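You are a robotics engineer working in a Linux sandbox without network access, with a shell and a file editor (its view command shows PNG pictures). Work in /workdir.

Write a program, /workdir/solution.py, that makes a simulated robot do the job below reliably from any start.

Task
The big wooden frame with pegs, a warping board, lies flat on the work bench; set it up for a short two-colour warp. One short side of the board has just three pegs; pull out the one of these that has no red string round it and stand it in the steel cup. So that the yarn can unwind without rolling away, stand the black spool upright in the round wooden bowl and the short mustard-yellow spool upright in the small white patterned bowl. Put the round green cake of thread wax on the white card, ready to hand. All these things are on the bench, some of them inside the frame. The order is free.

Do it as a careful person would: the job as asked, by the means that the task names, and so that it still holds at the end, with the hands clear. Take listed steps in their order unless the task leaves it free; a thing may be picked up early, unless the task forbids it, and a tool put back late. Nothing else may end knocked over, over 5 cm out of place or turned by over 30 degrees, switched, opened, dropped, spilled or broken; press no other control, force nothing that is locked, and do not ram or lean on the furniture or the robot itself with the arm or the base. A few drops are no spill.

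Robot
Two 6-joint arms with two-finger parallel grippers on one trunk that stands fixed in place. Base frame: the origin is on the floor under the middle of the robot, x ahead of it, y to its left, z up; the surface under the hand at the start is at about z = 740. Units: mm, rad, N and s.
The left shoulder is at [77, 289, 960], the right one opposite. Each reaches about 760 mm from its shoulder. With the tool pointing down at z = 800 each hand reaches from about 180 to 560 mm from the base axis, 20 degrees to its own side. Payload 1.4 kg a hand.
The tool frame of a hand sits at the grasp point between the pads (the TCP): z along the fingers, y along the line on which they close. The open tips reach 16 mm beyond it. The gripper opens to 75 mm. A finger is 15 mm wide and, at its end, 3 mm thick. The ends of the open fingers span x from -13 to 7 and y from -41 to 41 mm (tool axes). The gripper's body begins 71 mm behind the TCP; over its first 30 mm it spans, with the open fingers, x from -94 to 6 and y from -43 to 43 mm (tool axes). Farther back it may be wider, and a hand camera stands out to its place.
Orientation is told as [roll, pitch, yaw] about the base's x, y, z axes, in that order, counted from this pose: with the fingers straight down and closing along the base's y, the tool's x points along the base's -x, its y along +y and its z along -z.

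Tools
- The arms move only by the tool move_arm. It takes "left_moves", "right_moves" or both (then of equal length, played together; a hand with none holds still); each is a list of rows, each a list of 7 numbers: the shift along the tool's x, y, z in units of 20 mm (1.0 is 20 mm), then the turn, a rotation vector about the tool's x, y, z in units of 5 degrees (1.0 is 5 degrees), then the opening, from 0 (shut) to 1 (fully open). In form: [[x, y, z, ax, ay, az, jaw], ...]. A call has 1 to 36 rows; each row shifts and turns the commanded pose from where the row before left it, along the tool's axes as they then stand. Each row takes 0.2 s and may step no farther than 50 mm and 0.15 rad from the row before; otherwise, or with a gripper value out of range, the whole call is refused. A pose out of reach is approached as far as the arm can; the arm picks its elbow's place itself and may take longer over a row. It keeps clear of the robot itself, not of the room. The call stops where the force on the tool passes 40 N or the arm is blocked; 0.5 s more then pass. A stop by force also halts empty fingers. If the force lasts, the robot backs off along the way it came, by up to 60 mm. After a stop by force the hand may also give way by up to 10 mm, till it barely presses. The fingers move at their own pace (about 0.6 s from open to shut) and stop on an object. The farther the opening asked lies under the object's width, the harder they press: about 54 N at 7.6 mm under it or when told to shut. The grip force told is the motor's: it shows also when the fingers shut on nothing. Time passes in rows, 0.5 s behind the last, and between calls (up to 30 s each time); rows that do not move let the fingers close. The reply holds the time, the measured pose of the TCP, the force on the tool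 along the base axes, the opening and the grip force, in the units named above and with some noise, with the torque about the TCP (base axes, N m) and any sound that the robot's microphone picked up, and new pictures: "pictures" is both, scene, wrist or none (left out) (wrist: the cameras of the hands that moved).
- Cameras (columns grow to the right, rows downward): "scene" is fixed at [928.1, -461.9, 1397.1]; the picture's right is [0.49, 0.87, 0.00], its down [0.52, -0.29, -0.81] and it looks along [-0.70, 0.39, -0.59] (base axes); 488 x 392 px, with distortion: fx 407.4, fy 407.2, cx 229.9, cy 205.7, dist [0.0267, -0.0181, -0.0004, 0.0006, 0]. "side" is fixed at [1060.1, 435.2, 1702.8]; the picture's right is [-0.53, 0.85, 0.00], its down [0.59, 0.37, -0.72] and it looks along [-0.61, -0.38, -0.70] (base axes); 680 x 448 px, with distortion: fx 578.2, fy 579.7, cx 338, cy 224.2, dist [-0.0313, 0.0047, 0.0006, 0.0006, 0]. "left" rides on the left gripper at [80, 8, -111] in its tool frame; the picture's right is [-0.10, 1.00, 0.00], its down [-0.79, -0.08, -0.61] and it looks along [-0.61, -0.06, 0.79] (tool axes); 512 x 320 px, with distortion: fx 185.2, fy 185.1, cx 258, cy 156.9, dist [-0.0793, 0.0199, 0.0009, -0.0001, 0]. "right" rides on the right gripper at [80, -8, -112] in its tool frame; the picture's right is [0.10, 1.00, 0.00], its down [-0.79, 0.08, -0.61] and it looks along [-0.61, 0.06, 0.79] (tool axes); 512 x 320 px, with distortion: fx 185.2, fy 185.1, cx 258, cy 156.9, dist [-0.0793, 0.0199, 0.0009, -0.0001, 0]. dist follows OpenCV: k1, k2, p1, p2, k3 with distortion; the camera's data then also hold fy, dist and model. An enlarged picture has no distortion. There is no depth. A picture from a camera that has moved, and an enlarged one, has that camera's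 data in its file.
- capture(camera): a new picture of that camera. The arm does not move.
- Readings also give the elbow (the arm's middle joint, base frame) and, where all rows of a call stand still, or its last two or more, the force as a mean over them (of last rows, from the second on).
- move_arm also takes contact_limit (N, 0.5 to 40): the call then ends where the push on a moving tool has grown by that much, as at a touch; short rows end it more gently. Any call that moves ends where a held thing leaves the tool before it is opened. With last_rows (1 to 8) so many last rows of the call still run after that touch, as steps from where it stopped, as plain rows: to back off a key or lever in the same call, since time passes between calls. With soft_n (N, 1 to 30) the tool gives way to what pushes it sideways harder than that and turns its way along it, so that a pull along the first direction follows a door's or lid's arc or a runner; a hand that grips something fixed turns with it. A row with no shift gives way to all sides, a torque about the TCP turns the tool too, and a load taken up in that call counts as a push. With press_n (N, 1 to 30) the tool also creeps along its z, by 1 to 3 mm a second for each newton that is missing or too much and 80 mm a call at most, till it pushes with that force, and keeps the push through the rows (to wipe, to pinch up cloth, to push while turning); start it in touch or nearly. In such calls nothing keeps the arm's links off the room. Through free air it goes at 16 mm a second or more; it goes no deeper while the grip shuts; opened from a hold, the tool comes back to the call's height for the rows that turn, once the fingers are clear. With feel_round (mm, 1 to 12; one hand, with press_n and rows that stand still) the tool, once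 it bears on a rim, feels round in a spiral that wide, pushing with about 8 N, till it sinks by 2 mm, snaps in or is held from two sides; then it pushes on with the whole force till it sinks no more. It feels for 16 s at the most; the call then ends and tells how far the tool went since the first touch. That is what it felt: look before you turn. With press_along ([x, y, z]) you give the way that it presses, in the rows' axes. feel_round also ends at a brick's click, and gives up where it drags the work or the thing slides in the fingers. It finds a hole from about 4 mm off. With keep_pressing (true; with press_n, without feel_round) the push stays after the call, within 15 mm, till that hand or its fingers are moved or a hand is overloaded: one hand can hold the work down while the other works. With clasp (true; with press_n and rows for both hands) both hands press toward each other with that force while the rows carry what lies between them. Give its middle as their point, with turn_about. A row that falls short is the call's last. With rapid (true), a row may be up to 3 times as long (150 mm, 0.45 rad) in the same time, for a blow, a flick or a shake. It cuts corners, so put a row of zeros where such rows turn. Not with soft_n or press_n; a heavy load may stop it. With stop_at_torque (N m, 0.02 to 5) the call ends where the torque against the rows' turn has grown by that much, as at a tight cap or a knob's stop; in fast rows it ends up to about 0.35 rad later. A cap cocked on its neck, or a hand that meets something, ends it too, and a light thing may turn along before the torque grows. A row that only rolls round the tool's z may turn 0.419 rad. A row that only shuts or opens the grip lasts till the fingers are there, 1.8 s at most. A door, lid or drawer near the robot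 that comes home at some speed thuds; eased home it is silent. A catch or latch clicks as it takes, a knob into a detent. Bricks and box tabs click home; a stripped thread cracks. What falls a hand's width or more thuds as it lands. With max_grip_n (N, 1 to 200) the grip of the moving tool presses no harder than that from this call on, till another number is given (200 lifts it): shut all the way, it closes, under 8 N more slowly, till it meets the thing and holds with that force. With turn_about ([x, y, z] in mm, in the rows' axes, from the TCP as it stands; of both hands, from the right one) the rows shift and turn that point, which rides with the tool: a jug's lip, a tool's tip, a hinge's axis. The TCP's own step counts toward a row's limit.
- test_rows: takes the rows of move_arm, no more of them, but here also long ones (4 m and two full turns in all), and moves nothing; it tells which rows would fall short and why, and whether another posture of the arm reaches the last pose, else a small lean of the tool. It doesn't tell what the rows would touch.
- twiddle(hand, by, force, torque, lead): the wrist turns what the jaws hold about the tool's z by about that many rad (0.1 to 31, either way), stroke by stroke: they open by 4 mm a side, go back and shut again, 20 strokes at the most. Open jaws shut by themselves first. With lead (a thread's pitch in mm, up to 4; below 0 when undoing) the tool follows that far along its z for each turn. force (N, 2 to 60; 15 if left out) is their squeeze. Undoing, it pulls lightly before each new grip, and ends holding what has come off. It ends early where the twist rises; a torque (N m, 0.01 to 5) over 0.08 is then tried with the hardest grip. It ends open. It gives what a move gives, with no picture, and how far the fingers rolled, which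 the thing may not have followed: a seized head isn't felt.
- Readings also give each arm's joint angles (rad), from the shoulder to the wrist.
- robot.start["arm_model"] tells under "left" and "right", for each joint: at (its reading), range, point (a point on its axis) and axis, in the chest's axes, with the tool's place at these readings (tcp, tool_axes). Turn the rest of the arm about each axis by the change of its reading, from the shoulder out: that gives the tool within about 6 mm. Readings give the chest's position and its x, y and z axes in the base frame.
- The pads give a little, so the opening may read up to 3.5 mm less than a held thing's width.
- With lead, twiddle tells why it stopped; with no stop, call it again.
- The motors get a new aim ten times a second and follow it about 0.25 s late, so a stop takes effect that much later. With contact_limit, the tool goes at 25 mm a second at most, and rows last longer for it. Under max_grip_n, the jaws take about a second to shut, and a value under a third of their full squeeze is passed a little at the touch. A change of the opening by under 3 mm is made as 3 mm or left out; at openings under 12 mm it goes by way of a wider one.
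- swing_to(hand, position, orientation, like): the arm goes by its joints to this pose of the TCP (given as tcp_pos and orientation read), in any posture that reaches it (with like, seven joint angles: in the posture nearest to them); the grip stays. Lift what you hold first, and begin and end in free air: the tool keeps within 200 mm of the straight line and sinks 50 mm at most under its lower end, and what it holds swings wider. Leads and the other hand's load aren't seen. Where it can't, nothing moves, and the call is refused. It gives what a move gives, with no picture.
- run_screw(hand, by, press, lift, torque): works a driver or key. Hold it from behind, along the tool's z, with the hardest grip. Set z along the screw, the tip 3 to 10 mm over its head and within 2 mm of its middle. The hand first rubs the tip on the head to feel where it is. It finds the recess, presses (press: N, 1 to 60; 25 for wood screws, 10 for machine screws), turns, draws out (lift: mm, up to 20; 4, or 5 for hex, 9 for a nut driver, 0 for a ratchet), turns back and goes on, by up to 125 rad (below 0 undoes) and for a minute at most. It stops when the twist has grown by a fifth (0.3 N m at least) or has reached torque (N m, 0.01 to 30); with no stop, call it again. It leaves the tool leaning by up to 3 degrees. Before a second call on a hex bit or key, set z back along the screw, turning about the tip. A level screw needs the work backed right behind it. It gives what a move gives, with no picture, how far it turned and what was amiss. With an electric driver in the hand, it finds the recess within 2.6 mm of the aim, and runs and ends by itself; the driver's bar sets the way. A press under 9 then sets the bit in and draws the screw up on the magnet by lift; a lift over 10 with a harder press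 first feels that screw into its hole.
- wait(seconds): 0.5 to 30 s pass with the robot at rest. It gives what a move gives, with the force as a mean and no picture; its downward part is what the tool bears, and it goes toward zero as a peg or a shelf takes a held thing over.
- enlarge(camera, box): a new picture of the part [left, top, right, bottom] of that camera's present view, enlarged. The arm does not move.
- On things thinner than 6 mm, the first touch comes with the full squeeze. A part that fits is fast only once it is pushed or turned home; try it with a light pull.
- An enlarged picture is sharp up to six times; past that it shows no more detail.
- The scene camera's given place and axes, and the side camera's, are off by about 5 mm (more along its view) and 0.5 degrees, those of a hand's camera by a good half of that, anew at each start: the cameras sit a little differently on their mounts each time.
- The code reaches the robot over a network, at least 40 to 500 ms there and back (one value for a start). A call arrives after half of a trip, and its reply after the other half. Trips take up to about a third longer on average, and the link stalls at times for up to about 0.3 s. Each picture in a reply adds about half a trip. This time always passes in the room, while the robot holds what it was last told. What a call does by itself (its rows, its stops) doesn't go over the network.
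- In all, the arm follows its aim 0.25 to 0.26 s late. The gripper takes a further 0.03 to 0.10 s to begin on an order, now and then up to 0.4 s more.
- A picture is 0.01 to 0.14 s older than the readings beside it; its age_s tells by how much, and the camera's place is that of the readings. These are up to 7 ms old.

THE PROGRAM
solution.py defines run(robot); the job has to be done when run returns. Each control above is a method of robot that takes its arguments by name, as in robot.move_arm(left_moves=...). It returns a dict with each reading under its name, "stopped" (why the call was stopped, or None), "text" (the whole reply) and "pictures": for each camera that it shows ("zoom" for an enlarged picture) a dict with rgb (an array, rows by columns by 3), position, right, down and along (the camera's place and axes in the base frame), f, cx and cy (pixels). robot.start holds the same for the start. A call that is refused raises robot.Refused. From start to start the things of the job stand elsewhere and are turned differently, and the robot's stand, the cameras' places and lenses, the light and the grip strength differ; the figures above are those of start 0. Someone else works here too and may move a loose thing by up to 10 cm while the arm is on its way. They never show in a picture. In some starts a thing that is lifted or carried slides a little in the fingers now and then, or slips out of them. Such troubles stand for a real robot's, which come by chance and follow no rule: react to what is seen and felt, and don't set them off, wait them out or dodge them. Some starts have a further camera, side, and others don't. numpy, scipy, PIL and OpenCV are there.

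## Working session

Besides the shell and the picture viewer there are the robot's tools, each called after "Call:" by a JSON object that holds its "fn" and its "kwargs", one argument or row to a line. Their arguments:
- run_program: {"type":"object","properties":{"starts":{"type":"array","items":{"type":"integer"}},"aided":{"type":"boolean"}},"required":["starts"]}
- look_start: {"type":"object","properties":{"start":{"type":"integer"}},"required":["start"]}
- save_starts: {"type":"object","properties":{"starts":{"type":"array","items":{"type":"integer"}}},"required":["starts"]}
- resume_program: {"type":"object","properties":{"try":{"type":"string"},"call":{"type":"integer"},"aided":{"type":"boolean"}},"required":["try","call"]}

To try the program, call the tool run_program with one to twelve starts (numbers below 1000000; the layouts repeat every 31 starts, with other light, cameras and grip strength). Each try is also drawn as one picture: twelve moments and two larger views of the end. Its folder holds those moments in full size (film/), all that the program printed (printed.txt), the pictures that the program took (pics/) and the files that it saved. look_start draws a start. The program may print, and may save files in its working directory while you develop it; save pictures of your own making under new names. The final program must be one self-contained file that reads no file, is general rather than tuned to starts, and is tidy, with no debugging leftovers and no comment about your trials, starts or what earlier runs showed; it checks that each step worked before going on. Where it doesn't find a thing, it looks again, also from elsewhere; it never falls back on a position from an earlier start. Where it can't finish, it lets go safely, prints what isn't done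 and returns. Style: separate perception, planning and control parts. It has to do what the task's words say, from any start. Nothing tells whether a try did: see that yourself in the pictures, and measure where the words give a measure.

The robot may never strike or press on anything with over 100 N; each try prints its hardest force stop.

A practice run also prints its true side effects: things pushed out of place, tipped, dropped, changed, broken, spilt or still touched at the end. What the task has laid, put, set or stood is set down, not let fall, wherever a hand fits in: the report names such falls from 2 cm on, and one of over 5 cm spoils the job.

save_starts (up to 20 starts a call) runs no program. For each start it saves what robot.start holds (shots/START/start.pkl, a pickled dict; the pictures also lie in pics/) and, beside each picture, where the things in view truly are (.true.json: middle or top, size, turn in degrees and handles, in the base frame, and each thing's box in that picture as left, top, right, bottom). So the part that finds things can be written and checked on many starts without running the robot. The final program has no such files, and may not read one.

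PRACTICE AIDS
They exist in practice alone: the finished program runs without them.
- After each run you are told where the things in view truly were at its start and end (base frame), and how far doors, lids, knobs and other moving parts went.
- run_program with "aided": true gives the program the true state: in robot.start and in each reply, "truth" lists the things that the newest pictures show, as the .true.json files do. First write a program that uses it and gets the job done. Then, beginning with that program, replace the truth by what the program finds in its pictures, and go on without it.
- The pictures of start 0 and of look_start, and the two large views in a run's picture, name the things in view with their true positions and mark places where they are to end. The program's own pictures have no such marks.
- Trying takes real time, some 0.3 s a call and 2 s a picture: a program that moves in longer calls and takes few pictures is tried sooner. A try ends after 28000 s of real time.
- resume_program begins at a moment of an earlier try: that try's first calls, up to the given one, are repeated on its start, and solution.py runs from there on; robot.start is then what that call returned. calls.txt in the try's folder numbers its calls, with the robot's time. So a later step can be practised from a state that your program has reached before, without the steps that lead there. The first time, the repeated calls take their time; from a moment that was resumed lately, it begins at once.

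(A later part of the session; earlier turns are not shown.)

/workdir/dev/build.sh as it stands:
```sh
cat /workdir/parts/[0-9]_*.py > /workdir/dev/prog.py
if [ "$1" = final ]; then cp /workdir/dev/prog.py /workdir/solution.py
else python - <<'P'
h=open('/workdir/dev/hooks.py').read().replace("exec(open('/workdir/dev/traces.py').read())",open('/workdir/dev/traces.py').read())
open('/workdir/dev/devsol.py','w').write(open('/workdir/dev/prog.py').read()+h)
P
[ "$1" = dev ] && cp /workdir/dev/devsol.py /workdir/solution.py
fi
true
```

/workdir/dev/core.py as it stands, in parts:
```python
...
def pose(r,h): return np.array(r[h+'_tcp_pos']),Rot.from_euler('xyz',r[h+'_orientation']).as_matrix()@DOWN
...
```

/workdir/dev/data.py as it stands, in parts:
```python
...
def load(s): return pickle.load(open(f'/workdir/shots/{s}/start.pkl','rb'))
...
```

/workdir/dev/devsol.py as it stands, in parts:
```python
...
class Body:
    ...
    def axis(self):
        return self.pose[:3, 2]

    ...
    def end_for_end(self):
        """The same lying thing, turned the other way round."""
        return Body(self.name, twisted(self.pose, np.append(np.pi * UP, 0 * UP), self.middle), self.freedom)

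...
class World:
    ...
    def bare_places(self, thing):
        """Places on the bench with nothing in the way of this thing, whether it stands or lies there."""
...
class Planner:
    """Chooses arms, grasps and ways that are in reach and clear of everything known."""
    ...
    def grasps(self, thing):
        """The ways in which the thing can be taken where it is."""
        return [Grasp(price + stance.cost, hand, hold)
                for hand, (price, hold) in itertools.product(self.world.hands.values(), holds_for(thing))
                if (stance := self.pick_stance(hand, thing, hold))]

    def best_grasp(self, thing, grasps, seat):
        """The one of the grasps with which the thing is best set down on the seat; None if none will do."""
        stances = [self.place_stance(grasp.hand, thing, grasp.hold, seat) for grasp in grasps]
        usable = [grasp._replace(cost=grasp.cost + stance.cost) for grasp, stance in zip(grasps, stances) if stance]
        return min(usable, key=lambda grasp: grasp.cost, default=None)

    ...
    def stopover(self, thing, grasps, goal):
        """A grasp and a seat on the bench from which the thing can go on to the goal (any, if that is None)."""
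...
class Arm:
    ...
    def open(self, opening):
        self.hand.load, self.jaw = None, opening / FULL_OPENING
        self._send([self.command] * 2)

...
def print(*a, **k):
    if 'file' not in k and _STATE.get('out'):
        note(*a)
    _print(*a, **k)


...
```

```bash
cd /workdir; cat parts/5_control.py
```

```text
# ======================================================================================
# Control
# ======================================================================================

class Setback(Exception):
    """A step did not go as planned; it calls for a new look and a new plan."""


def required(value, complaint):
    if value is None:
        raise Setback(complaint)
    return value


class Arm:
    """Drives one arm so that its hand gets to true poses, despite soft joints and wrong readings."""

    PULL_LEAD, PULL_TWIST = 17, 0.3

    def __init__(self, robot, world, side):
        self.robot, self.world, self.hand = robot, world, world.hands[side]
        self.command, self.jaw = self.hand.reading, 1.0

    def _send(self, commands, **options):
        """Plays one row for each of the commanded poses."""
        for first in range(0, len(commands), 36):
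            poses = [self.command, *commands[first:first + 36]]
            steps = [twist_between(np.eye(4), inverse(a) @ b) for a, b in zip(poses, poses[1:])]
            rows = [[*(step[3:] / 20).tolist(), *(np.degrees(step[:3]) / 5).tolist(), self.jaw] for step in steps]
            try:
                reply = self.robot.move_arm(**{self.hand.side + "_moves": rows}, pictures="none", **options)
            except self.robot.Refused as refusal:
                raise Setback(f"a move was refused: {refusal}") from refusal
            for hand in self.world.hands.values():
                hand.read(reply)
            cut_short = reply["stopped"] or "out of reach" in reply["text"] or "would meet" in reply["text"]
            self.command = self.hand.reading if cut_short else poses[-1]
            if self.hand.load and not self.hand.grips(self.hand.load):
                self.world.lose_load(self.hand)
                raise Setback("it slipped out of the fingers")
            if cut_short:
                raise Setback(reply["stopped"] or "a pose was out of reach")

    def _glide(self, commands, speed):
        """Moves the commanded pose through these poses, easing in and out, at up to speed mm a row."""
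        corners = [self.command, *commands]
        twists = np.array([twist_between(a, b) for a, b in zip(corners, corners[1:])])
        marks = np.cumsum([0, *(1e-6 + np.maximum(length(twists[:, 3:]) / speed, length(twists[:, :3]) / 0.11))])
        count = int(np.ceil(1.5 * marks[-1]))
        times = np.arange(1, count + 1) / count
        places = np.interp(marks[-1] * times ** 2 * (3 - 2 * times), marks, np.arange(len(corners)))
        legs = np.minimum(places.astype(int), len(commands) - 1)
        self._send([between(corners[leg], corners[leg + 1], [place - leg])[0] for leg, place in zip(legs, places)])

    def lag(self):
        return length(self.command[:3, 3] - self.hand.reading[:3, 3])

    def travel(self, way):
        """A move through free air."""
        self._glide([self.hand.error.reading_for(pose) for pose in way], 28 if self.hand.load else 40)
        if self.lag() > 18:
            self.command = self.hand.reading

    def step(self, pose, speed=12):
        """A short move that carries the joints' present lag along."""
        missing = twist_between(self.hand.reading, self.hand.error.reading_for(pose))
        self._glide([twisted(self.command, missing)], speed)

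    def settle(self, pose, within=1.5, speed=12):
        """Moves to the pose and nudges the command till friction has given way."""
        for _ in range(4):
            self.step(pose, speed)
            off = twist_between(self.hand.pose, pose)
            if (length(off[3:]) < within and length(off[:3]) < 0.01 * within) or self.lag() > 18:
                break

    def lower(self, pose):
        """Goes down the pose's plumb line in short steps, to the pose or to a touch; tells whether it touched."""
        lead = self.command[2, 3] - self.hand.reading[2, 3]
        gaps = [(self.hand.pose - pose)[2, 3]]
        while gaps[-1] > 1.5 and (len(gaps) < 4 or gaps[-3] - gaps[-1] > 3):
            self.step(shifted(pose, max(gaps[-1] - 5, 0) * UP), 5)
            gaps.append((self.hand.pose - pose)[2, 3])
        push = lead - (self.command[2, 3] - self.hand.reading[2, 3])
        if push > 7 and gaps[-1] > 1.5:
            self._glide([shifted(self.command, (push - 5) * UP)], 5)
        return gaps[-1] > 1.5

    def work_loose(self):
        """Draws a tight peg out with a light pull while twisting it to and fro, so that the frame stays put."""
        hand, start, axis, pivot = self.hand, self.hand.pose, self.hand.load.axis, self.hand.load.middle
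        lag = self.PULL_LEAD
        for stroke in range(80):
            risen = (hand.pose[:3, 3] - start[:3, 3]) @ axis
            if risen > PEG_LIFT - self.PULL_LEAD / 2:
                return
            turn = (-1) ** stroke * self.PULL_TWIST * (lag > 0.55 * self.PULL_LEAD)
            aim = twisted(start, np.append(turn * axis, min(risen + self.PULL_LEAD, PEG_LIFT + 5) * axis), pivot)
            reading = hand.error.reading_for(aim)
            self._glide([twisted(reading, 0.8 * lag * hand.linkage.stray(reading, axis))], 8)
            lag = (aim[:3, 3] - hand.pose[:3, 3]) @ axis
        raise Setback("it does not come out of its hole")

    def open(self, opening):
        self.hand.load, self.jaw = None, opening / FULL_OPENING
        self._send([self.command] * 2)

    def close(self, force):
        self.jaw = 0.0
        self._send([self.command] * 3, max_grip_n=force)


class Eyes:
    """Takes the pictures from which the world is kept up to date."""

    def __init__(self, robot, world):
        self.robot, self.world, self.latest = robot, world, {}

    def pictures(self, cameras):
        return {camera: self.robot.capture(camera=camera)["pictures"][camera] for camera in cameras}

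    def views(self, pictures):
        views = [self.world.view(camera, picture) for camera, picture in pictures.items()]
        self.latest.update({view.camera: view for view in views})
        return views

    def look(self, *cameras):
        """Updates the world from these cameras; returns the views that could be placed."""
        return self.world.update(self.views(self.pictures(cameras)))

    def look_for(self, name, hand):
        """Looks with the hand's camera, and with the fixed ones if that is not enough; tells if the thing is seen."""
        views = self.look(hand.side)
        if name not in self.world.in_sight:
            self.world.update(views + self.views(self.pictures(self.world.cameras)))
        return name in self.world.in_sight

    def close_ups(self, cameras, point, radius):
        """Enlarged pictures of the point's surroundings, from those of the cameras that have it in view."""
        views = []
        for view in map(self.latest.get, cameras):
            pixel, inside = view.project(point)
            if inside:
                half = max(radius * view.scale(point), view.size[1] / 12)
                box = np.clip([pixel - half, pixel + half], 0, view.size).astype(int).ravel().tolist()
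                picture = self.robot.enlarge(camera=view.camera, box=box)["pictures"]["zoom"]
                views.append(self.world.view(view.camera, picture, enlarged=True))
        return views

    def check_load(self, hand):
        """Finds how the load lies in the fingers, from the hand's latest picture and the fixed cameras' close-ups."""
        close_ups = self.close_ups(self.world.cameras, hand.load.middle, 0.6 * hand.load.shape.height + 35)
        self.world.fit_load(hand, [self.latest[hand.side], *close_ups])


LOOKOUTS = (("left", (430, 80), -0.5), ("right", (400, -350), 0), ("left", (480, 300), 0), ("right", (450, -120), 0.5))
ATTEMPTS, ROUNDS = 5, 3
HOVER = 16


class Job:
    """Carries out the steps, looking before and after every move that matters."""

    def __init__(self, robot):
        self.robot = robot
        self.world = World(robot.start)
        self.planner = Planner(self.world)
        self.eyes = Eyes(robot, self.world)
        self.arms = {side: Arm(robot, self.world, side) for side in SIDES}
        self.missed_at = {}

    def run(self):
        if self.survey():
            self.persist(self.tell_pegs_apart, attempts=1)
            for _ in range(ROUNDS):
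                for name in GOALS:
                    self.see_to(name)
                self.stand_back()
                if not self.undone():
                    break
        for name in self.undone():
            print(f"Not done: the {name} is not at the {GOALS[name]}.")

    def undone(self):
        return [name for name in GOALS if not self.world.at_goal(name)]

    # Moving about

    def go(self, arm, pose):
        """Takes the hand to the pose along a clear way, with the other arm out of the way."""
        for other in self.arms.values():
            if other is not arm:
                self.park(other)
        arm.travel(required(self.planner.route(arm.hand, pose), "there is no clear way"))

    def park(self, arm):
        pose = frame(tool_axes(0, 0, 0), PARKING[arm.hand.side])
        if length(arm.hand.pose[:3, 3] - pose[:3, 3]) > 50:
            arm.travel(required(self.planner.route(arm.hand, pose), "there is no clear way back"))

    def rise(self, arm):
        """Lifts the hand clear of what it was working at; a hand that holds nothing opens first."""
        if not arm.hand.load and arm.jaw == 0:
            arm.open(FULL_OPENING)
        arm.step(self.planner.way_up(arm.hand))

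    def stand_back(self):
        """Parks the arms and looks over the whole bench."""
        for arm in self.arms.values():
            self.persist(self.park, arm)
        self.eyes.look(*self.world.cameras)

    def persist(self, step, *arguments, attempts=2):
        """Runs the step till it works, getting clear and looking anew after each setback."""
        for _ in range(attempts):
            try:
                return step(*arguments)
            except Setback as setback:
                print(f"Setback: {setback}.")
            for arm in self.arms.values():
                with contextlib.suppress(Setback):
                    self.rise(arm)
            self.eyes.look(*SIDES, *self.world.cameras)

    # Finding things

    def survey(self):
        """Builds the world from the first pictures, or else from new ones with the hands elsewhere."""
        pictures = self.robot.start["pictures"]
        for rise in (0, 40, 80):
            if self.world.survey(self.eyes.views(pictures)):
                return True
            for side, arm in self.arms.items():
                with contextlib.suppress(Setback):
                    arm.travel([frame(tool_axes(0, 0, 0), PARKING[side] + rise * UP)])
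            pictures = self.eyes.pictures(pictures)
        print("The frame was not found.")
        return False

    def lookouts(self, places):
        """Takes an empty hand's camera to each of the places in turn, and yields what is seen from there."""
        for side, *sight in places:
            arm = self.arms[side]
            pose = None if arm.hand.load else self.planner.viewpoint(arm.hand, *sight)
            if pose is not None:
                self.go(arm, pose)
                yield self.eyes.look(side, *self.world.cameras)

    def find(self, name):
        """The thing, looked for from other places if it is not known."""
        if name == "peg" and name not in self.world.sought:
            self.tell_pegs_apart()
        sweep = self.lookouts((side, (*place, BENCH_Z), heading) for side, place, heading in LOOKOUTS)
        while name not in self.world.things:
            required(next(sweep, None), f"the {name} is nowhere to be seen")
        return self.world.things[name]

    def tell_pegs_apart(self):
        """Finds the peg without a string, from close-ups of the fixed cameras or else of a hand's."""
        row = to_world(self.world.board.pose, PEG_HOLES)
        sweep = self.lookouts((side, row[hole], heading) for hole in (3, 1, 5)
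                              for side, heading in (("right", 0.9), ("left", -0.9)))
        cameras = self.world.cameras
        while self.world.doubtful_pegs or not self.world.single_out_idle_peg(
                [self.eyes.close_ups(cameras, peg.foot + (HOLE_DEPTH + 33) * peg.axis, 45) for peg in self.world.pegs]):
            views = required(next(sweep, None), "the pegs and their strings cannot be made out")
            self.world.find_pegs(views)
            cameras = [view.camera for view in views]

    def tell_ends_apart(self, spool):
        """Finds out which end of a lying spool is its top, by a close-up from straight above."""
        sides = SIDES if spool.middle[1] > 0 else SIDES[::-1]
        views = next(self.lookouts((side, spool.middle, 0, 0) for side in sides), [])
        close_ups = self.eyes.close_ups([view.camera for view in views if view.hand], spool.middle, 80)
        if not close_ups or self.world.things.get(spool.name) is not spool:
            raise Setback(f"the ends of the {spool.name} cannot be made out")
        self.world.tell_ends_apart(spool, close_ups[0])

    def recheck(self, name, hand, strict=False):
        """The thing, if it is still where it was.

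        If strict, a thing that is not plainly seen is forgotten, unless it was missed here before and found again.
        """
        before = self.world.things[name].foot.copy()
        if not self.eyes.look_for(name, hand) and strict and length(before - self.missed_at.get(name, 0)) > 12:
            self.missed_at[name] = before
            self.world.things.pop(name, None)
        thing = self.world.things.get(name)
        if not thing or length(thing.foot - before) > 12:
            raise Setback(f"the {name} is not where it was")
        return thing

    # Handling things

    def see_to(self, name):
        self.persist(self.transfer, name, attempts=ATTEMPTS)
        for arm in self.arms.values():
            if arm.hand.load:
                self.persist(self.put_aside, arm)

    def transfer(self, name):
        """Takes the thing to its goal from wherever it is now, by way of a stopover if one grasp will not do."""
        arm = next((arm for arm in self.arms.values() if arm.hand.load), None)
        if not arm:
            thing, goal = self.find(name), self.find(GOALS[name])
            if self.world.at_goal(name):
                return
            if name.endswith("spool") and not thing.upright:
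                self.tell_ends_apart(thing)
            grasps = self.planner.grasps(thing)
            grasp = self.planner.best_grasp(thing, grasps, goal.seat)
            if not grasp:
                grasp, _ = required(self.planner.stopover(thing, grasps, goal), f"the {name} cannot be taken")
            arm = self.arms[grasp.hand.side]
            self.pick(arm, name, grasp.hold)
        self.place(arm, GOALS[name])
        self.confirm(arm, name)

    def pick(self, arm, name, hold):
        hand, thing = arm.hand, self.world.things[name]
        stance = required(self.planner.pick_stance(hand, thing, hold), f"the {name} cannot be taken")
        self.world.in_progress = True
        arm.open(opening_for(thing))
        self.go(arm, stance.far)
        stance = self.aim_at_thing(hand, name, hold, stance, strict=True)
        arm.settle(stance.near, 4)
        stance = self.aim_at_thing(hand, name, hold, stance)
        arm.step(shifted(stance.final, HOVER * UP))
        stance = self.aim_at_thing(hand, name, hold, stance)
        arm.lower(stance.final)
        thing = self.recheck(name, hand)
        arm.close(GRIPS[name].force)
        if not hand.grips(thing):
            raise Setback(f"the fingers missed the {name}")
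        hand.take(thing)
        if thing.freedom is IN_HOLE:
            arm.work_loose()
            self.world.follow_frame(self.eyes.views(self.eyes.pictures(self.world.cameras)))
        else:
            arm.step(shifted(hand.pose, (stance.away - stance.final)[:3, 3]), 7)

    def aim_at_thing(self, hand, name, hold, stance, strict=False):
        """The stance for taking the thing, mended by a new look at it."""
        thing = self.recheck(name, hand, strict and self.world.things[name].freedom is not IN_HOLE)
        return required(self.planner.pick_stance(hand, thing, hold, stance.final), f"the {name} has no room")

    def place(self, arm, goal_name):
        hand, goal = arm.hand, self.find(goal_name)
        stance = self.planner.place_stance(hand, hand.load, hand.hold, goal.seat)
        if not stance:
            self.put_aside(arm, goal)
            raise Setback(f"the {goal_name} calls for a new grasp")
        self.go(arm, stance.far)
        stance = self.aim_at_goal(hand, goal_name, stance, strict=True)
        arm.settle(stance.near, 3)
        stance = self.aim_at_goal(hand, goal_name, stance)
        arm.step(shifted(stance.final, HOVER * UP))
        stance = self.aim_at_goal(hand, goal_name, stance, load_in_view=False)
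        self.set_down(arm, stance, self.world.things[goal_name].seat)

    def aim_at_goal(self, hand, goal_name, stance, strict=False, load_in_view=True):
        """The stance for setting the load down, mended by a new look at the goal and at the load."""
        goal = self.recheck(goal_name, hand, strict)
        if load_in_view:
            self.eyes.check_load(hand)
        return required(self.planner.place_stance(hand, hand.load, hand.hold, goal.seat, stance.final),
                        f"the {goal_name} has no room")

    def set_down(self, arm, stance, seat):
        """Lowers the load till it stands, lets go and draws the hand away."""
        thing = arm.hand.load
        if not arm.lower(shifted(stance.final, -30 * UP)):
            raise Setback(f"there is nothing to set the {thing.name} on")
        thing.pose, thing.freedom = seat.pose, seat.freedom
        arm.open(GRIPS[thing.name].release)
        arm.step(stance.away)

    def confirm(self, arm, name):
        """Checks that the thing has stayed at its goal, from better places if need be."""
        goal = self.world.things[GOALS[name]]
        sweep = self.lookouts((arm.hand.side, goal.middle, heading) for heading in (-0.5, 0.5))
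        self.eyes.look_for(name, arm.hand)
        while name not in self.world.in_sight:
            if next(sweep, None) is None:
                self.world.things.pop(name, None)
                break
        if not self.world.at_goal(name):
            raise Setback(f"the {name} has not stayed at the {GOALS[name]}")

    def put_aside(self, arm, goal=None):
        """Sets the load down on the bare bench, if possible where it can be taken on to the goal."""
        hand = arm.hand
        held = [Grasp(0, hand, hand.hold)]
        plan = goal and self.planner.stopover(hand.load, held, goal) or self.planner.stopover(hand.load, held, None)
        _, seat = required(plan, f"there is no place for the {hand.load.name}")
        stance = self.planner.place_stance(hand, hand.load, hand.hold, seat)
        self.go(arm, stance.far)
        self.eyes.look(hand.side)
        arm.settle(stance.near, 3)
        self.eyes.look(hand.side)
        arm.step(shifted(stance.final, HOVER * UP))
        self.set_down(arm, stance, seat)


def run(robot):
    Job(robot).run()
```

```bash
cd /workdir; sh dev/build.sh final; cp solution.py dev/final_v1.py; grep -n "DROP\|truth" solution.py | head; wc -l solution.py; cat dev/res.sh; cat dev/t_d.py; cat dev/mk_drop.py
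```

```text
1783 solution.py
sh /workdir/dev/build.sh dev; sed -i "s/^RESUME = None/RESUME = ('$1', $2)/" /workdir/solution.py
import pickle,sys
from devsol import *
from tools import show, sheet
ims=[]
for s in (0,1,15,7):
    W,V,T=pickle.load(open('looks/drop_026_start%d.pk'%s,'rb'))
    ims+=[show(v,W.solids(),2,True) for v in V if v.camera in('scene','side')]
sheet(ims,'../viz/a.png',4,(480,380))
"""Replays a try with the program itself up to just after the drop, and stores the world and views."""
import sys,pickle; sys.path.insert(0,'/workdir/dev')
import devsol as D
from tools import show, sheet
D._STATE['quiet']=True; D.DROP=(sys.argv[2],)
old=D.Job.transfer
def tr(job,name):
    if D._STATE.get('dropped'):
        pickle.dump((job.world,list(job.eyes.latest.values()),D._TRUTH),open('/workdir/dev/looks/drop_%s.pk'%sys.argv[1],'wb')); raise SystemExit('saved')
    old(job,name)
D.Job.transfer=tr
D.run(D.Replay(sys.argv[1]))
```

Call:
{"fn": "run_program", "kwargs": {
  "starts": [1000,1001,1002,1003,1004,1005]
}}

```text
start 1000: the program ran to its end; ended at 277 s after 177 calls; force stops 0; side effects: none; picture: runs/027_start1000/film.png
truly, at the start (base frame, mm): idle peg middle [430.0, -144.0, 863.0], turned -90.0 degrees; steel cup top [410.0, 100.0, 744.0], turned -90.0 degrees; yarn spool middle [420.0, 260.0, 797.0], turned -90.0 degrees; wooden bowl top [550.0, 190.0, 747.0], turned -90.0 degrees; yarn spool middle [301.0, -346.0, 779.0], turned -85.0 degrees; patterned bowl top [455.0, -356.0, 744.0], turned -167.0 degrees; wax cake middle [470.0, 0.0, 748.0], turned -90.0 degrees; warp card middle [560.0, 70.0, 740.0], turned -86.0 degrees; steel cup middle [410.0, 100.0, 798.0], turned -90.0 degrees; wooden bowl middle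 [550.0, 190.0, 770.0], turned -90.0 degrees; patterned bowl middle [455.0, -356.0, 768.0], turned -167.0 degrees; warping board middle [565.0, 295.0, 776.0], turned -90.0 degrees; old warp slip middle [565.0, -75.0, 740.0], its own corners [[533.0, -9.0, 740.0], [522.0, -135.0, 740.0], [597.0, -142.0, 740.0], [608.0, -15.0, 740.0]], 100% lying open; spare peg middle [615.0, 293.0, 753.0], turned -90.0 degrees; end peg middle [637.0, -145.0, 866.0], turned -90.0 degrees; spare peg middle [615.0, 323.0, 753.0], turned -90.0 degrees
truly, at the end (base frame, mm): idle peg middle [419.0, 98.0, 832.0], turned -66.0 degrees; steel cup top [410.0, 100.0, 744.0], turned -90.0 degrees; yarn spool middle [554.0, 188.0, 803.0], turned -97.0 degrees; wooden bowl top [550.0, 190.0, 747.0], turned -90.0 degrees; yarn spool middle [454.0, -355.0, 782.0], turned -1.0 degrees; patterned bowl top [455.0, -356.0, 744.0], turned -167.0 degrees; wax cake middle [564.0, 65.0, 749.0], turned -113.0 degrees; warp card middle [560.0, 70.0, 740.0], turned -86.0 degrees; patterned bowl middle [455.0, -356.0, 768.0], turned -167.0 degrees; start ring middle [528.0, 437.0, 743.0], turned -90.0 degrees; steel cup middle [410.0, 100.0, 798.0], turned -90.0 degrees; idle peg middle [362.0, 743.0, 840.0], turned -90.0 degrees; warping board middle [564.0, 295.0, 776.0], turned -90.0 degrees; idle peg middle [431.0, 743.0, 841.0], turned -90.0 degrees; zero key middle [612.0, -501.0, 775.0], slid to -0.0 (shut 0.0, open 4.0); wooden bowl middle [550.0, 190.0, 770.0], turned -90.0 degrees
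truly, parts that move: zero key slides from 0 (shut) to 4 (open) mm: -0 at the start, -0 to -0 on the way, -0 at the end; tool drawer slides from 0 (shut) to 300 (open) mm: 0 at the start, 0 to 0 on the way, 0 at the end; count key slides from 0 (shut) to 4 (open) mm: -0 at the start, -0 to -0 on the way, -0 at the end

start 1001: the program ran to its end; ended at 280 s after 179 calls; force stops 0; side effects: none; picture: runs/027_start1001/film.png
truly, at the start (base frame, mm): idle peg middle [430.0, -194.0, 863.0], turned -90.0 degrees; steel cup top [410.0, 50.0, 744.0], turned -90.0 degrees; yarn spool middle [420.0, 210.0, 797.0], turned -90.0 degrees; wooden bowl top [550.0, 140.0, 747.0], turned -90.0 degrees; yarn spool middle [352.0, -370.0, 779.0], turned 47.0 degrees; patterned bowl top [457.0, -331.0, 744.0], turned -88.0 degrees; wax cake middle [470.0, -50.0, 748.0], turned -90.0 degrees; warp card middle [560.0, 20.0, 740.0], turned -86.0 degrees; steel cup middle [410.0, 50.0, 798.0], turned -90.0 degrees; patterned bowl middle [457.0, -331.0, 768.0], turned -88.0 degrees; end peg middle [637.0, -195.0, 866.0], turned -90.0 degrees; old warp slip middle [565.0, -125.0, 740.0], its own corners [[533.0, -59.0, 740.0], [522.0, -185.0, 740.0], [597.0, -192.0, 740.0], [608.0, -65.0, 740.0]], 100% lying open; wooden bowl middle [550.0, 140.0, 770.0], turned -90.0 degrees; pencil middle [600.0, -215.0, 744.0], turned -2.0 degrees; tool drawer middle [436.0, -268.0, 626.0], slid to 0.0 (shut 0.0, open 300.0); warping board middle [565.0, 245.0, 776.0], turned -90.0 degrees
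truly, at the end (base frame, mm): idle peg middle [410.0, 51.0, 832.0], turned -59.0 degrees; steel cup top [410.0, 50.0, 744.0], turned -90.0 degrees; yarn spool middle [551.0, 137.0, 803.0], turned -90.0 degrees; wooden bowl top [550.0, 140.0, 747.0], turned -90.0 degrees; yarn spool middle [456.0, -329.0, 782.0], turned 52.0 degrees; patterned bowl top [457.0, -331.0, 744.0], turned -88.0 degrees; wax cake middle [561.0, 19.0, 749.0], turned -112.0 degrees; warp card middle [560.0, 20.0, 740.0], turned -86.0 degrees; patterned bowl middle [457.0, -331.0, 768.0], turned -88.0 degrees; start ring middle [528.0, 387.0, 743.0], turned -90.0 degrees; warping board middle [564.0, 245.0, 776.0], turned -90.0 degrees; tool drawer middle [436.0, -268.0, 626.0], slid to 0.0 (shut 0.0, open 300.0); steel cup middle [410.0, 50.0, 798.0], turned -90.0 degrees; zero key middle [612.0, -551.0, 775.0], slid to -0.0 (shut 0.0, open 4.0); spare peg middle [615.0, 303.0, 753.0], turned -90.0 degrees; end counter middle [600.0, -570.0, 757.0], turned -90.0 degrees
truly, parts that move: tool drawer slides from 0 (shut) to 300 (open) mm: 0 at the start, 0 to 0 on the way, 0 at the end; shuttle drawer slides from 0 (shut) to 300 (open) mm: 0 at the start, 0 to 0 on the way, 0 at the end; zero key slides from 0 (shut) to 4 (open) mm: -0 at the start, -0 to -0 on the way, -0 at the end; count key slides from 0 (shut) to 4 (open) mm: -0 at the start, -0 to -0 on the way, -0 at the end; yarn scale tare button slides from 0 (shut) to 2 (open) mm: -0 at the start, -0 to -0 on the way, -0 at the end

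start 1002: the program ran to its end; ended at 230 s after 176 calls; force stops 0; side effects: none; picture: runs/027_start1002/film.png
truly, at the start (base frame, mm): idle peg middle [380.0, -144.0, 863.0], turned -90.0 degrees; steel cup top [360.0, 100.0, 744.0], turned -90.0 degrees; yarn spool middle [370.0, 260.0, 797.0], turned -90.0 degrees; wooden bowl top [500.0, 190.0, 747.0], turned -90.0 degrees; yarn spool middle [272.0, -310.0, 779.0], turned -71.0 degrees; patterned bowl top [395.0, -310.0, 744.0], turned 22.0 degrees; wax cake middle [420.0, 0.0, 748.0], turned -90.0 degrees; warp card middle [510.0, 70.0, 740.0], turned -86.0 degrees; steel cup middle [360.0, 100.0, 798.0], turned -90.0 degrees; wooden bowl middle [500.0, 190.0, 770.0], turned -90.0 degrees; patterned bowl middle [395.0, -310.0, 768.0], turned 22.0 degrees; warping board middle [515.0, 295.0, 776.0], turned -90.0 degrees; end peg middle [587.0, -145.0, 866.0], turned -90.0 degrees; old warp slip middle [515.0, -75.0, 740.0], its own corners [[483.0, -9.0, 740.0], [472.0, -135.0, 740.0], [547.0, -142.0, 740.0], [558.0, -15.0, 740.0]], 100% lying open; pencil middle [550.0, -165.0, 744.0], turned -2.0 degrees; spare peg middle [565.0, 293.0, 753.0], turned -90.0 degrees
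truly, at the end (base frame, mm): idle peg middle [366.0, 96.0, 832.0], turned -74.0 degrees; steel cup top [360.0, 100.0, 744.0], turned -90.0 degrees; yarn spool middle [503.0, 188.0, 803.0], turned -97.0 degrees; wooden bowl top [500.0, 190.0, 747.0], turned -90.0 degrees; yarn spool middle [394.0, -310.0, 782.0], turned -49.0 degrees; patterned bowl top [395.0, -310.0, 744.0], turned 22.0 degrees; wax cake middle [509.0, 68.0, 749.0], turned -121.0 degrees; warp card middle [509.0, 70.0, 740.0], turned -86.0 degrees; patterned bowl middle [395.0, -310.0, 768.0], turned 22.0 degrees; start ring middle [478.0, 437.0, 743.0], turned -90.0 degrees; warping board middle [514.0, 295.0, 776.0], turned -90.0 degrees; steel cup middle [360.0, 100.0, 798.0], turned -90.0 degrees; end counter middle [550.0, -520.0, 757.0], turned -90.0 degrees; wooden bowl middle [500.0, 190.0, 770.0], turned -90.0 degrees; idle peg middle [312.0, 743.0, 840.0], turned -90.0 degrees; count key middle [562.0, -535.0, 775.0], slid to -0.0 (shut 0.0, open 4.0)
truly, parts that move: zero key slides from 0 (shut) to 4 (open) mm: -0 at the start, -0 to -0 on the way, -0 at the end; tool drawer slides from 0 (shut) to 300 (open) mm: 0 at the start, 0 to 0 on the way, 0 at the end; count key slides from 0 (shut) to 4 (open) mm: -0 at the start, -0 to -0 on the way, -0 at the end

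start 1003: the program ran to its end; ended at 237 s after 177 calls; force stops 0; side effects: none; picture: runs/027_start1003/film.png
truly, at the start (base frame, mm): idle peg middle [430.0, -144.0, 863.0], turned -90.0 degrees; steel cup top [410.0, 100.0, 744.0], turned -90.0 degrees; yarn spool middle [420.0, 260.0, 797.0], turned -90.0 degrees; wooden bowl top [550.0, 190.0, 747.0], turned -90.0 degrees; yarn spool middle [367.0, -380.0, 779.0], turned 9.0 degrees; patterned bowl top [360.0, -265.0, 744.0], turned -86.0 degrees; wax cake middle [470.0, 0.0, 748.0], turned -90.0 degrees; warp card middle [560.0, 70.0, 740.0], turned -86.0 degrees; steel cup middle [410.0, 100.0, 798.0], turned -90.0 degrees; patterned bowl middle [360.0, -265.0, 768.0], turned -86.0 degrees; wooden bowl middle [550.0, 190.0, 770.0], turned -90.0 degrees; warping board middle [565.0, 295.0, 776.0], turned -90.0 degrees; zero key middle [612.0, -501.0, 775.0], slid to -0.0 (shut 0.0, open 4.0); end counter middle [600.0, -520.0, 757.0], turned -90.0 degrees; count key middle [612.0, -535.0, 775.0], slid to -0.0 (shut 0.0, open 4.0); old warp slip middle [565.0, -75.0, 740.0], its own corners [[533.0, -9.0, 740.0], [522.0, -135.0, 740.0], [597.0, -142.0, 740.0], [608.0, -15.0, 740.0]], 100% lying open
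truly, at the end (base frame, mm): idle peg middle [415.0, 97.0, 832.0], turned -66.0 degrees; steel cup top [410.0, 100.0, 744.0], turned -90.0 degrees; yarn spool middle [551.0, 188.0, 803.0], turned -98.0 degrees; wooden bowl top [550.0, 190.0, 747.0], turned -90.0 degrees; yarn spool middle [358.0, -265.0, 782.0], turned 31.0 degrees; patterned bowl top [360.0, -265.0, 744.0], turned -86.0 degrees; wax cake middle [562.0, 66.0, 749.0], turned -112.0 degrees; warp card middle [560.0, 70.0, 740.0], turned -86.0 degrees; patterned bowl middle [360.0, -265.0, 768.0], turned -86.0 degrees; start ring middle [528.0, 437.0, 743.0], turned -90.0 degrees; steel cup middle [410.0, 100.0, 798.0], turned -90.0 degrees; warping board middle [564.0, 295.0, 776.0], turned -90.0 degrees; wooden bowl middle [550.0, 190.0, 770.0], turned -90.0 degrees; zero key middle [612.0, -501.0, 775.0], slid to -0.0 (shut 0.0, open 4.0); end counter middle [600.0, -520.0, 757.0], turned -90.0 degrees; count key middle [612.0, -535.0, 775.0], slid to -0.0 (shut 0.0, open 4.0)
truly, parts that move: zero key slides from 0 (shut) to 4 (open) mm: -0 at the start, -0 to -0 on the way, -0 at the end; count key slides from 0 (shut) to 4 (open) mm: -0 at the start, -0 to -0 on the way, -0 at the end; tool drawer slides from 0 (shut) to 300 (open) mm: 0 at the start, 0 to 0 on the way, 0 at the end

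start 1004: the program ran to its end; ended at 277 s after 175 calls; force stops 0; side effects: none; picture: runs/027_start1004/film.png
truly, at the start (base frame, mm): idle peg middle [430.0, -94.0, 863.0], turned -90.0 degrees; steel cup top [410.0, 150.0, 744.0], turned -90.0 degrees; yarn spool middle [420.0, 310.0, 797.0], turned -90.0 degrees; wooden bowl top [550.0, 240.0, 747.0], turned -90.0 degrees; yarn spool middle [326.0, -310.0, 779.0], turned 9.0 degrees; patterned bowl top [443.0, -302.0, 744.0], turned -46.0 degrees; wax cake middle [470.0, 50.0, 748.0], turned -90.0 degrees; warp card middle [560.0, 120.0, 740.0], turned -86.0 degrees; steel cup middle [410.0, 150.0, 798.0], turned -90.0 degrees; patterned bowl middle [443.0, -302.0, 768.0], turned -46.0 degrees; zero key middle [612.0, -451.0, 775.0], slid to -0.0 (shut 0.0, open 4.0); count key middle [612.0, -485.0, 775.0], slid to -0.0 (shut 0.0, open 4.0); end counter middle [600.0, -470.0, 757.0], turned -90.0 degrees; wooden bowl middle [550.0, 240.0, 770.0], turned -90.0 degrees; old warp slip middle [565.0, -25.0, 740.0], its own corners [[533.0, 41.0, 740.0], [522.0, -85.0, 740.0], [597.0, -92.0, 740.0], [608.0, 35.0, 740.0]], 100% lying open
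truly, at the end (base frame, mm): idle peg middle [413.0, 150.0, 832.0], turned -67.0 degrees; steel cup top [410.0, 150.0, 744.0], turned -90.0 degrees; yarn spool middle [554.0, 237.0, 803.0], turned -98.0 degrees; wooden bowl top [550.0, 240.0, 747.0], turned -90.0 degrees; yarn spool middle [442.0, -300.0, 783.0], turned -65.0 degrees; patterned bowl top [443.0, -302.0, 744.0], turned -46.0 degrees; wax cake middle [562.0, 119.0, 749.0], turned -112.0 degrees; warp card middle [562.0, 122.0, 740.0], turned -86.0 degrees; patterned bowl middle [443.0, -302.0, 768.0], turned -46.0 degrees; steel cup middle [410.0, 150.0, 798.0], turned -90.0 degrees; start ring middle [528.0, 487.0, 743.0], turned -90.0 degrees; warping board middle [565.0, 345.0, 776.0], turned -90.0 degrees; wooden bowl middle [550.0, 240.0, 770.0], turned -90.0 degrees; zero key middle [612.0, -451.0, 775.0], slid to -0.0 (shut 0.0, open 4.0); end counter middle [600.0, -470.0, 757.0], turned -90.0 degrees; count key middle [612.0, -485.0, 775.0], slid to -0.0 (shut 0.0, open 4.0)
truly, parts that move: zero key slides from 0 (shut) to 4 (open) mm: -0 at the start, -0 to -0 on the way, -0 at the end; count key slides from 0 (shut) to 4 (open) mm: -0 at the start, -0 to -0 on the way, -0 at the end; tool drawer slides from 0 (shut) to 300 (open) mm: 0 at the start, 0 to 0 on the way, 0 at the end

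start 1005: the program ran to its end; ended at 283 s after 212 calls; force stops 0; side effects: none; picture: runs/027_start1005/film.png
truly, at the start (base frame, mm): idle peg middle [480.0, -144.0, 863.0], turned -90.0 degrees; steel cup top [460.0, 100.0, 744.0], turned -90.0 degrees; yarn spool middle [470.0, 260.0, 797.0], turned -90.0 degrees; wooden bowl top [600.0, 190.0, 747.0], turned -90.0 degrees; yarn spool middle [460.0, -238.0, 779.0], turned -32.0 degrees; patterned bowl top [514.0, -341.0, 744.0], turned 95.0 degrees; wax cake middle [520.0, 0.0, 748.0], turned -90.0 degrees; warp card middle [610.0, 70.0, 740.0], turned -86.0 degrees; steel cup middle [460.0, 100.0, 798.0], turned -90.0 degrees; patterned bowl middle [514.0, -341.0, 768.0], turned 95.0 degrees; wooden bowl middle [600.0, 190.0, 770.0], turned -90.0 degrees; warping board middle [615.0, 295.0, 776.0], turned -90.0 degrees
truly, at the end (base frame, mm): idle peg middle [464.0, 103.0, 832.0], turned -67.0 degrees; steel cup top [460.0, 100.0, 744.0], turned -90.0 degrees; yarn spool middle [602.0, 187.0, 803.0], turned -97.0 degrees; wooden bowl top [600.0, 190.0, 747.0], turned -90.0 degrees; yarn spool middle [515.0, -342.0, 782.0], turned -47.0 degrees; patterned bowl top [514.0, -341.0, 744.0], turned 95.0 degrees; wax cake middle [614.0, 71.0, 749.0], turned -89.0 degrees; warp card middle [611.0, 70.0, 740.0], turned -86.0 degrees; patterned bowl middle [514.0, -341.0, 768.0], turned 95.0 degrees; idle peg middle [412.0, 743.0, 840.0], turned -90.0 degrees; start ring middle [578.0, 437.0, 743.0], turned -90.0 degrees; steel cup middle [460.0, 100.0, 798.0], turned -90.0 degrees; shuttle drawer middle [487.0, 457.0, 626.0], slid to 0.0 (shut 0.0, open 300.0); warping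 board middle [614.0, 295.0, 776.0], turned -90.0 degrees; idle peg middle [481.0, 743.0, 841.0], turned -90.0 degrees
truly, parts that move: tool drawer slides from 0 (shut) to 300 (open) mm: 0 at the start, 0 to 0 on the way, 0 at the end; shuttle drawer slides from 0 (shut) to 300 (open) mm: 0 at the start, 0 to 0 on the way, 0 at the end; zero key slides from 0 (shut) to 4 (open) mm: -0 at the start, -0 to -0 on the way, -0 at the end; count key slides from 0 (shut) to 4 (open) mm: -0 at the start, -0 to -0 on the way, -0 at the end
Setback: the card calls for a new grasp.
```

View /workdir/runs/027_start1005/film.png

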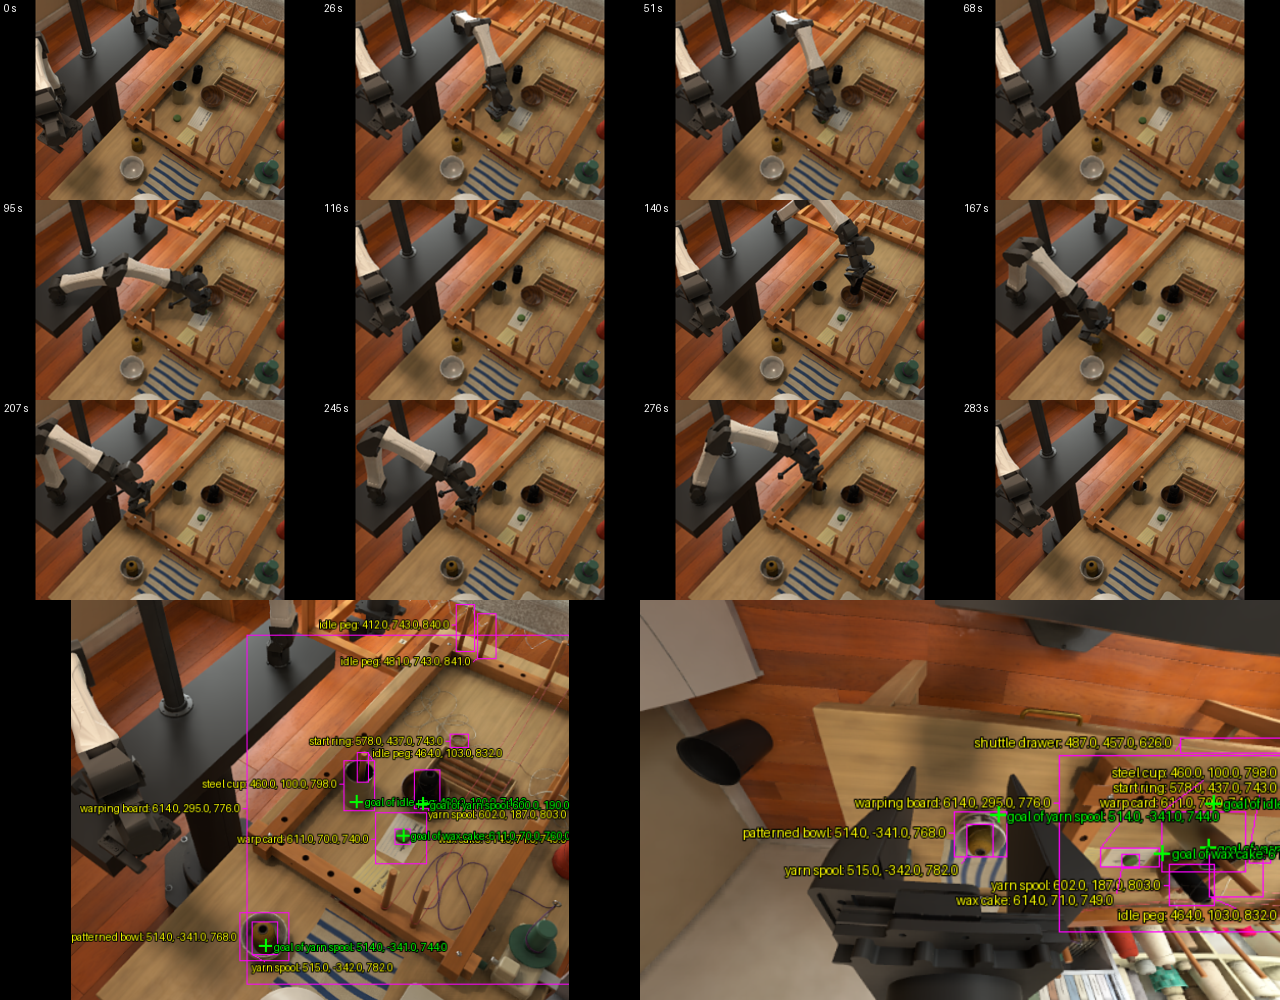

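```bash
cd /workdir; cat runs/027_start1005/printed.txt; ls runs/027_start1005; sed -n 1,80p dev/hooks.py
```

```text
Setback: the card calls for a new grasp.
calls.txt
film
film.png
pics
printed.txt
solution.py


# ---------------------------------------------------------------- development hooks (not in the final program)
import pickle as _pickle, time as _time, traceback as _tb
np.set_printoptions(precision=1, suppress=True, linewidth=220)
_NM = {'idle peg': 'peg', 'steel cup': 'cup', 'patterned bowl': 'white bowl', 'wax cake': 'wax', 'warp card': 'card'}
_TRUTH, _STATE = {}, {'call': 0, 't': 0}


def _take_truth(reply):
    for t in reply.get('truth', []) or []:
        if 'centre' in t and 'size' in t:
            n = t['name']
            if n == 'idle peg' and t['centre'][1] > 600:
                continue
            if n == 'yarn spool':
                n = 'black spool' if max(t['size']) > 95 else 'mustard spool'
            _TRUTH[_NM.get(n, n)] = dict(t, call=_STATE['call'])


class Recorder:
    def __init__(self, robot):
        self._robot, self.start, self.Refused, self.log = robot, robot.start, robot.Refused, [('start', {}, robot.start)]
        _take_truth(robot.start)
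        if NOSIDE:
            self.start = dict(robot.start, pictures={c: p for c, p in robot.start['pictures'].items() if c != 'side'})

    def __getattr__(self, name):
        def call(**kw):
            reply = getattr(self._robot, name)(**kw)
            _STATE['call'] += 1
            _STATE['t'] = reply.get('time_s', _STATE['t'])
            self.log.append((name, kw, reply))
            _take_truth(reply)
            if reply.get('stopped'):
                note('STOPPED', reply['stopped'])
            return reply
        return call


def note(*a):
    if not _STATE.get('quiet'):
        print('[%d %.0fs]' % (_STATE['call'], _STATE['t']), *a, file=_STATE.get('out'), flush=True)


def _desc(p):
    return '%s h%d t%d' % (p[:3, 3].round(1), np.degrees(np.arctan2(-p[0, 1], p[1, 1])), np.degrees(angle_from_up(-p[:3, 2])))


def _errors(world, only=None):
    """Errors beyond 3 mm, less the common offset of the world."""
    out, fresh = [], {n: _TRUTH[n] for n in world.things if n in _TRUTH and _STATE['call'] - _TRUTH[n]['call'] < 4}
    if fresh and not hasattr(world, '_off') and world.pegs and 'peg' in _TRUTH:
        world._off = Body('peg', world.board.peg_pose(1)).middle - _TRUTH['peg']['centre']
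    for n, t in fresh.items():
        b = world.things[n]
        e, tilt = b.middle - t['centre'] - getattr(world, '_off', 0), np.degrees(angle_from_up(b.axis))
        if only == n or (not only and (length(e) > 4.5 or abs(tilt - t.get('tilt', 0)) > 4)):
            out.append('%s %s tilt %d/%d' % (n[:5], e, tilt, t.get('tilt', 0)))
    return ' '.join(out)


def _wrap(cls, name, after=None, before=None):
    old = getattr(cls, name)

    def new(self, *a, **k):
        if before:
            before(self, *a, **k)
        t0 = _time.process_time()
        r = old(self, *a, **k)
        if after:
            after(self, r, _time.process_time() - t0, *a, **k)
        return r
    setattr(cls, name, new)


exec(open('/workdir/dev/traces.py').read())
_plain_run = run
```

```bash
cd /workdir; export OMP_NUM_THREADS=1; sh dev/build.sh; cd dev; cat > t_d2.py <<'E'
import pickle,sys,time
from devsol import *
for s in (0,1,15):
    W,V,T=pickle.load(open('looks/drop_026_start%d.pk'%s,'rb'))
    P=Planner(W)
    print(s,'truth',T['peg']['centre'],T['peg'].get('turn'),T['peg'].get('tilt'), 'cup',W.things['cup'].foot)
    peg=W.things.get('peg')
    if not peg:
        t=T['peg']; print(t); continue
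    for p in (peg,peg.end_for_end()):
        W.things['peg']=p
        t0=time.time()
        g=P.grasps(p)
        print(' mid',p.middle,'axis',p.axis.round(2),'grasps',len(g),[ (x.hand.side[0],round(x.cost,1)) for x in g][:8],'direct',P.best_grasp(p,g,W.things['cup'].seat) is not None,'bare',len(W.bare_places(p)),round(time.time()-t0,1))
        if g:
            t0=time.time(); r=P.stopover(p,g,W.things['cup']); print('   stop',r and r[1].pose[:3,3],round(time.time()-t0,1))
E
python t_d2.py
```

```text
0 truth [673.0, -71.0, 749.0] None 91 cup [362.9  94.6 740. ]
 mid [677.4 -76.1 747.4] axis [0.2 1.  0. ] grasps 0 [] direct False bare 27 0.2
 mid [677.4 -76.1 747.4] axis [-0.2 -1.   0. ] grasps 0 [] direct False bare 27 0.2
1 truth [597.0, -8.0, 748.0] None 90 cup [411.1  96.5 740. ]
{'name': 'idle peg', 'centre': [597.0, -8.0, 748.0], 'size': [15.0, 15.0, 176.0], 'yaw': 37.0, 'tilt': 90, 'foot_top_z': [739.0, 757.0], 'call': 159}
15 truth [539.0, 19.0, 748.0] None 90 cup [457.7  51.1 740. ]
 mid [537.8  19.2 747.4] axis [0.9 0.4 0. ] grasps 0 [] direct False bare 4 0.2
 mid [537.8  19.2 747.4] axis [-0.9 -0.4  0. ] grasps 1 [('l', np.float64(7.0))] direct False bare 4 0.3
   stop [514.  200.  747.4] 2.0
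```

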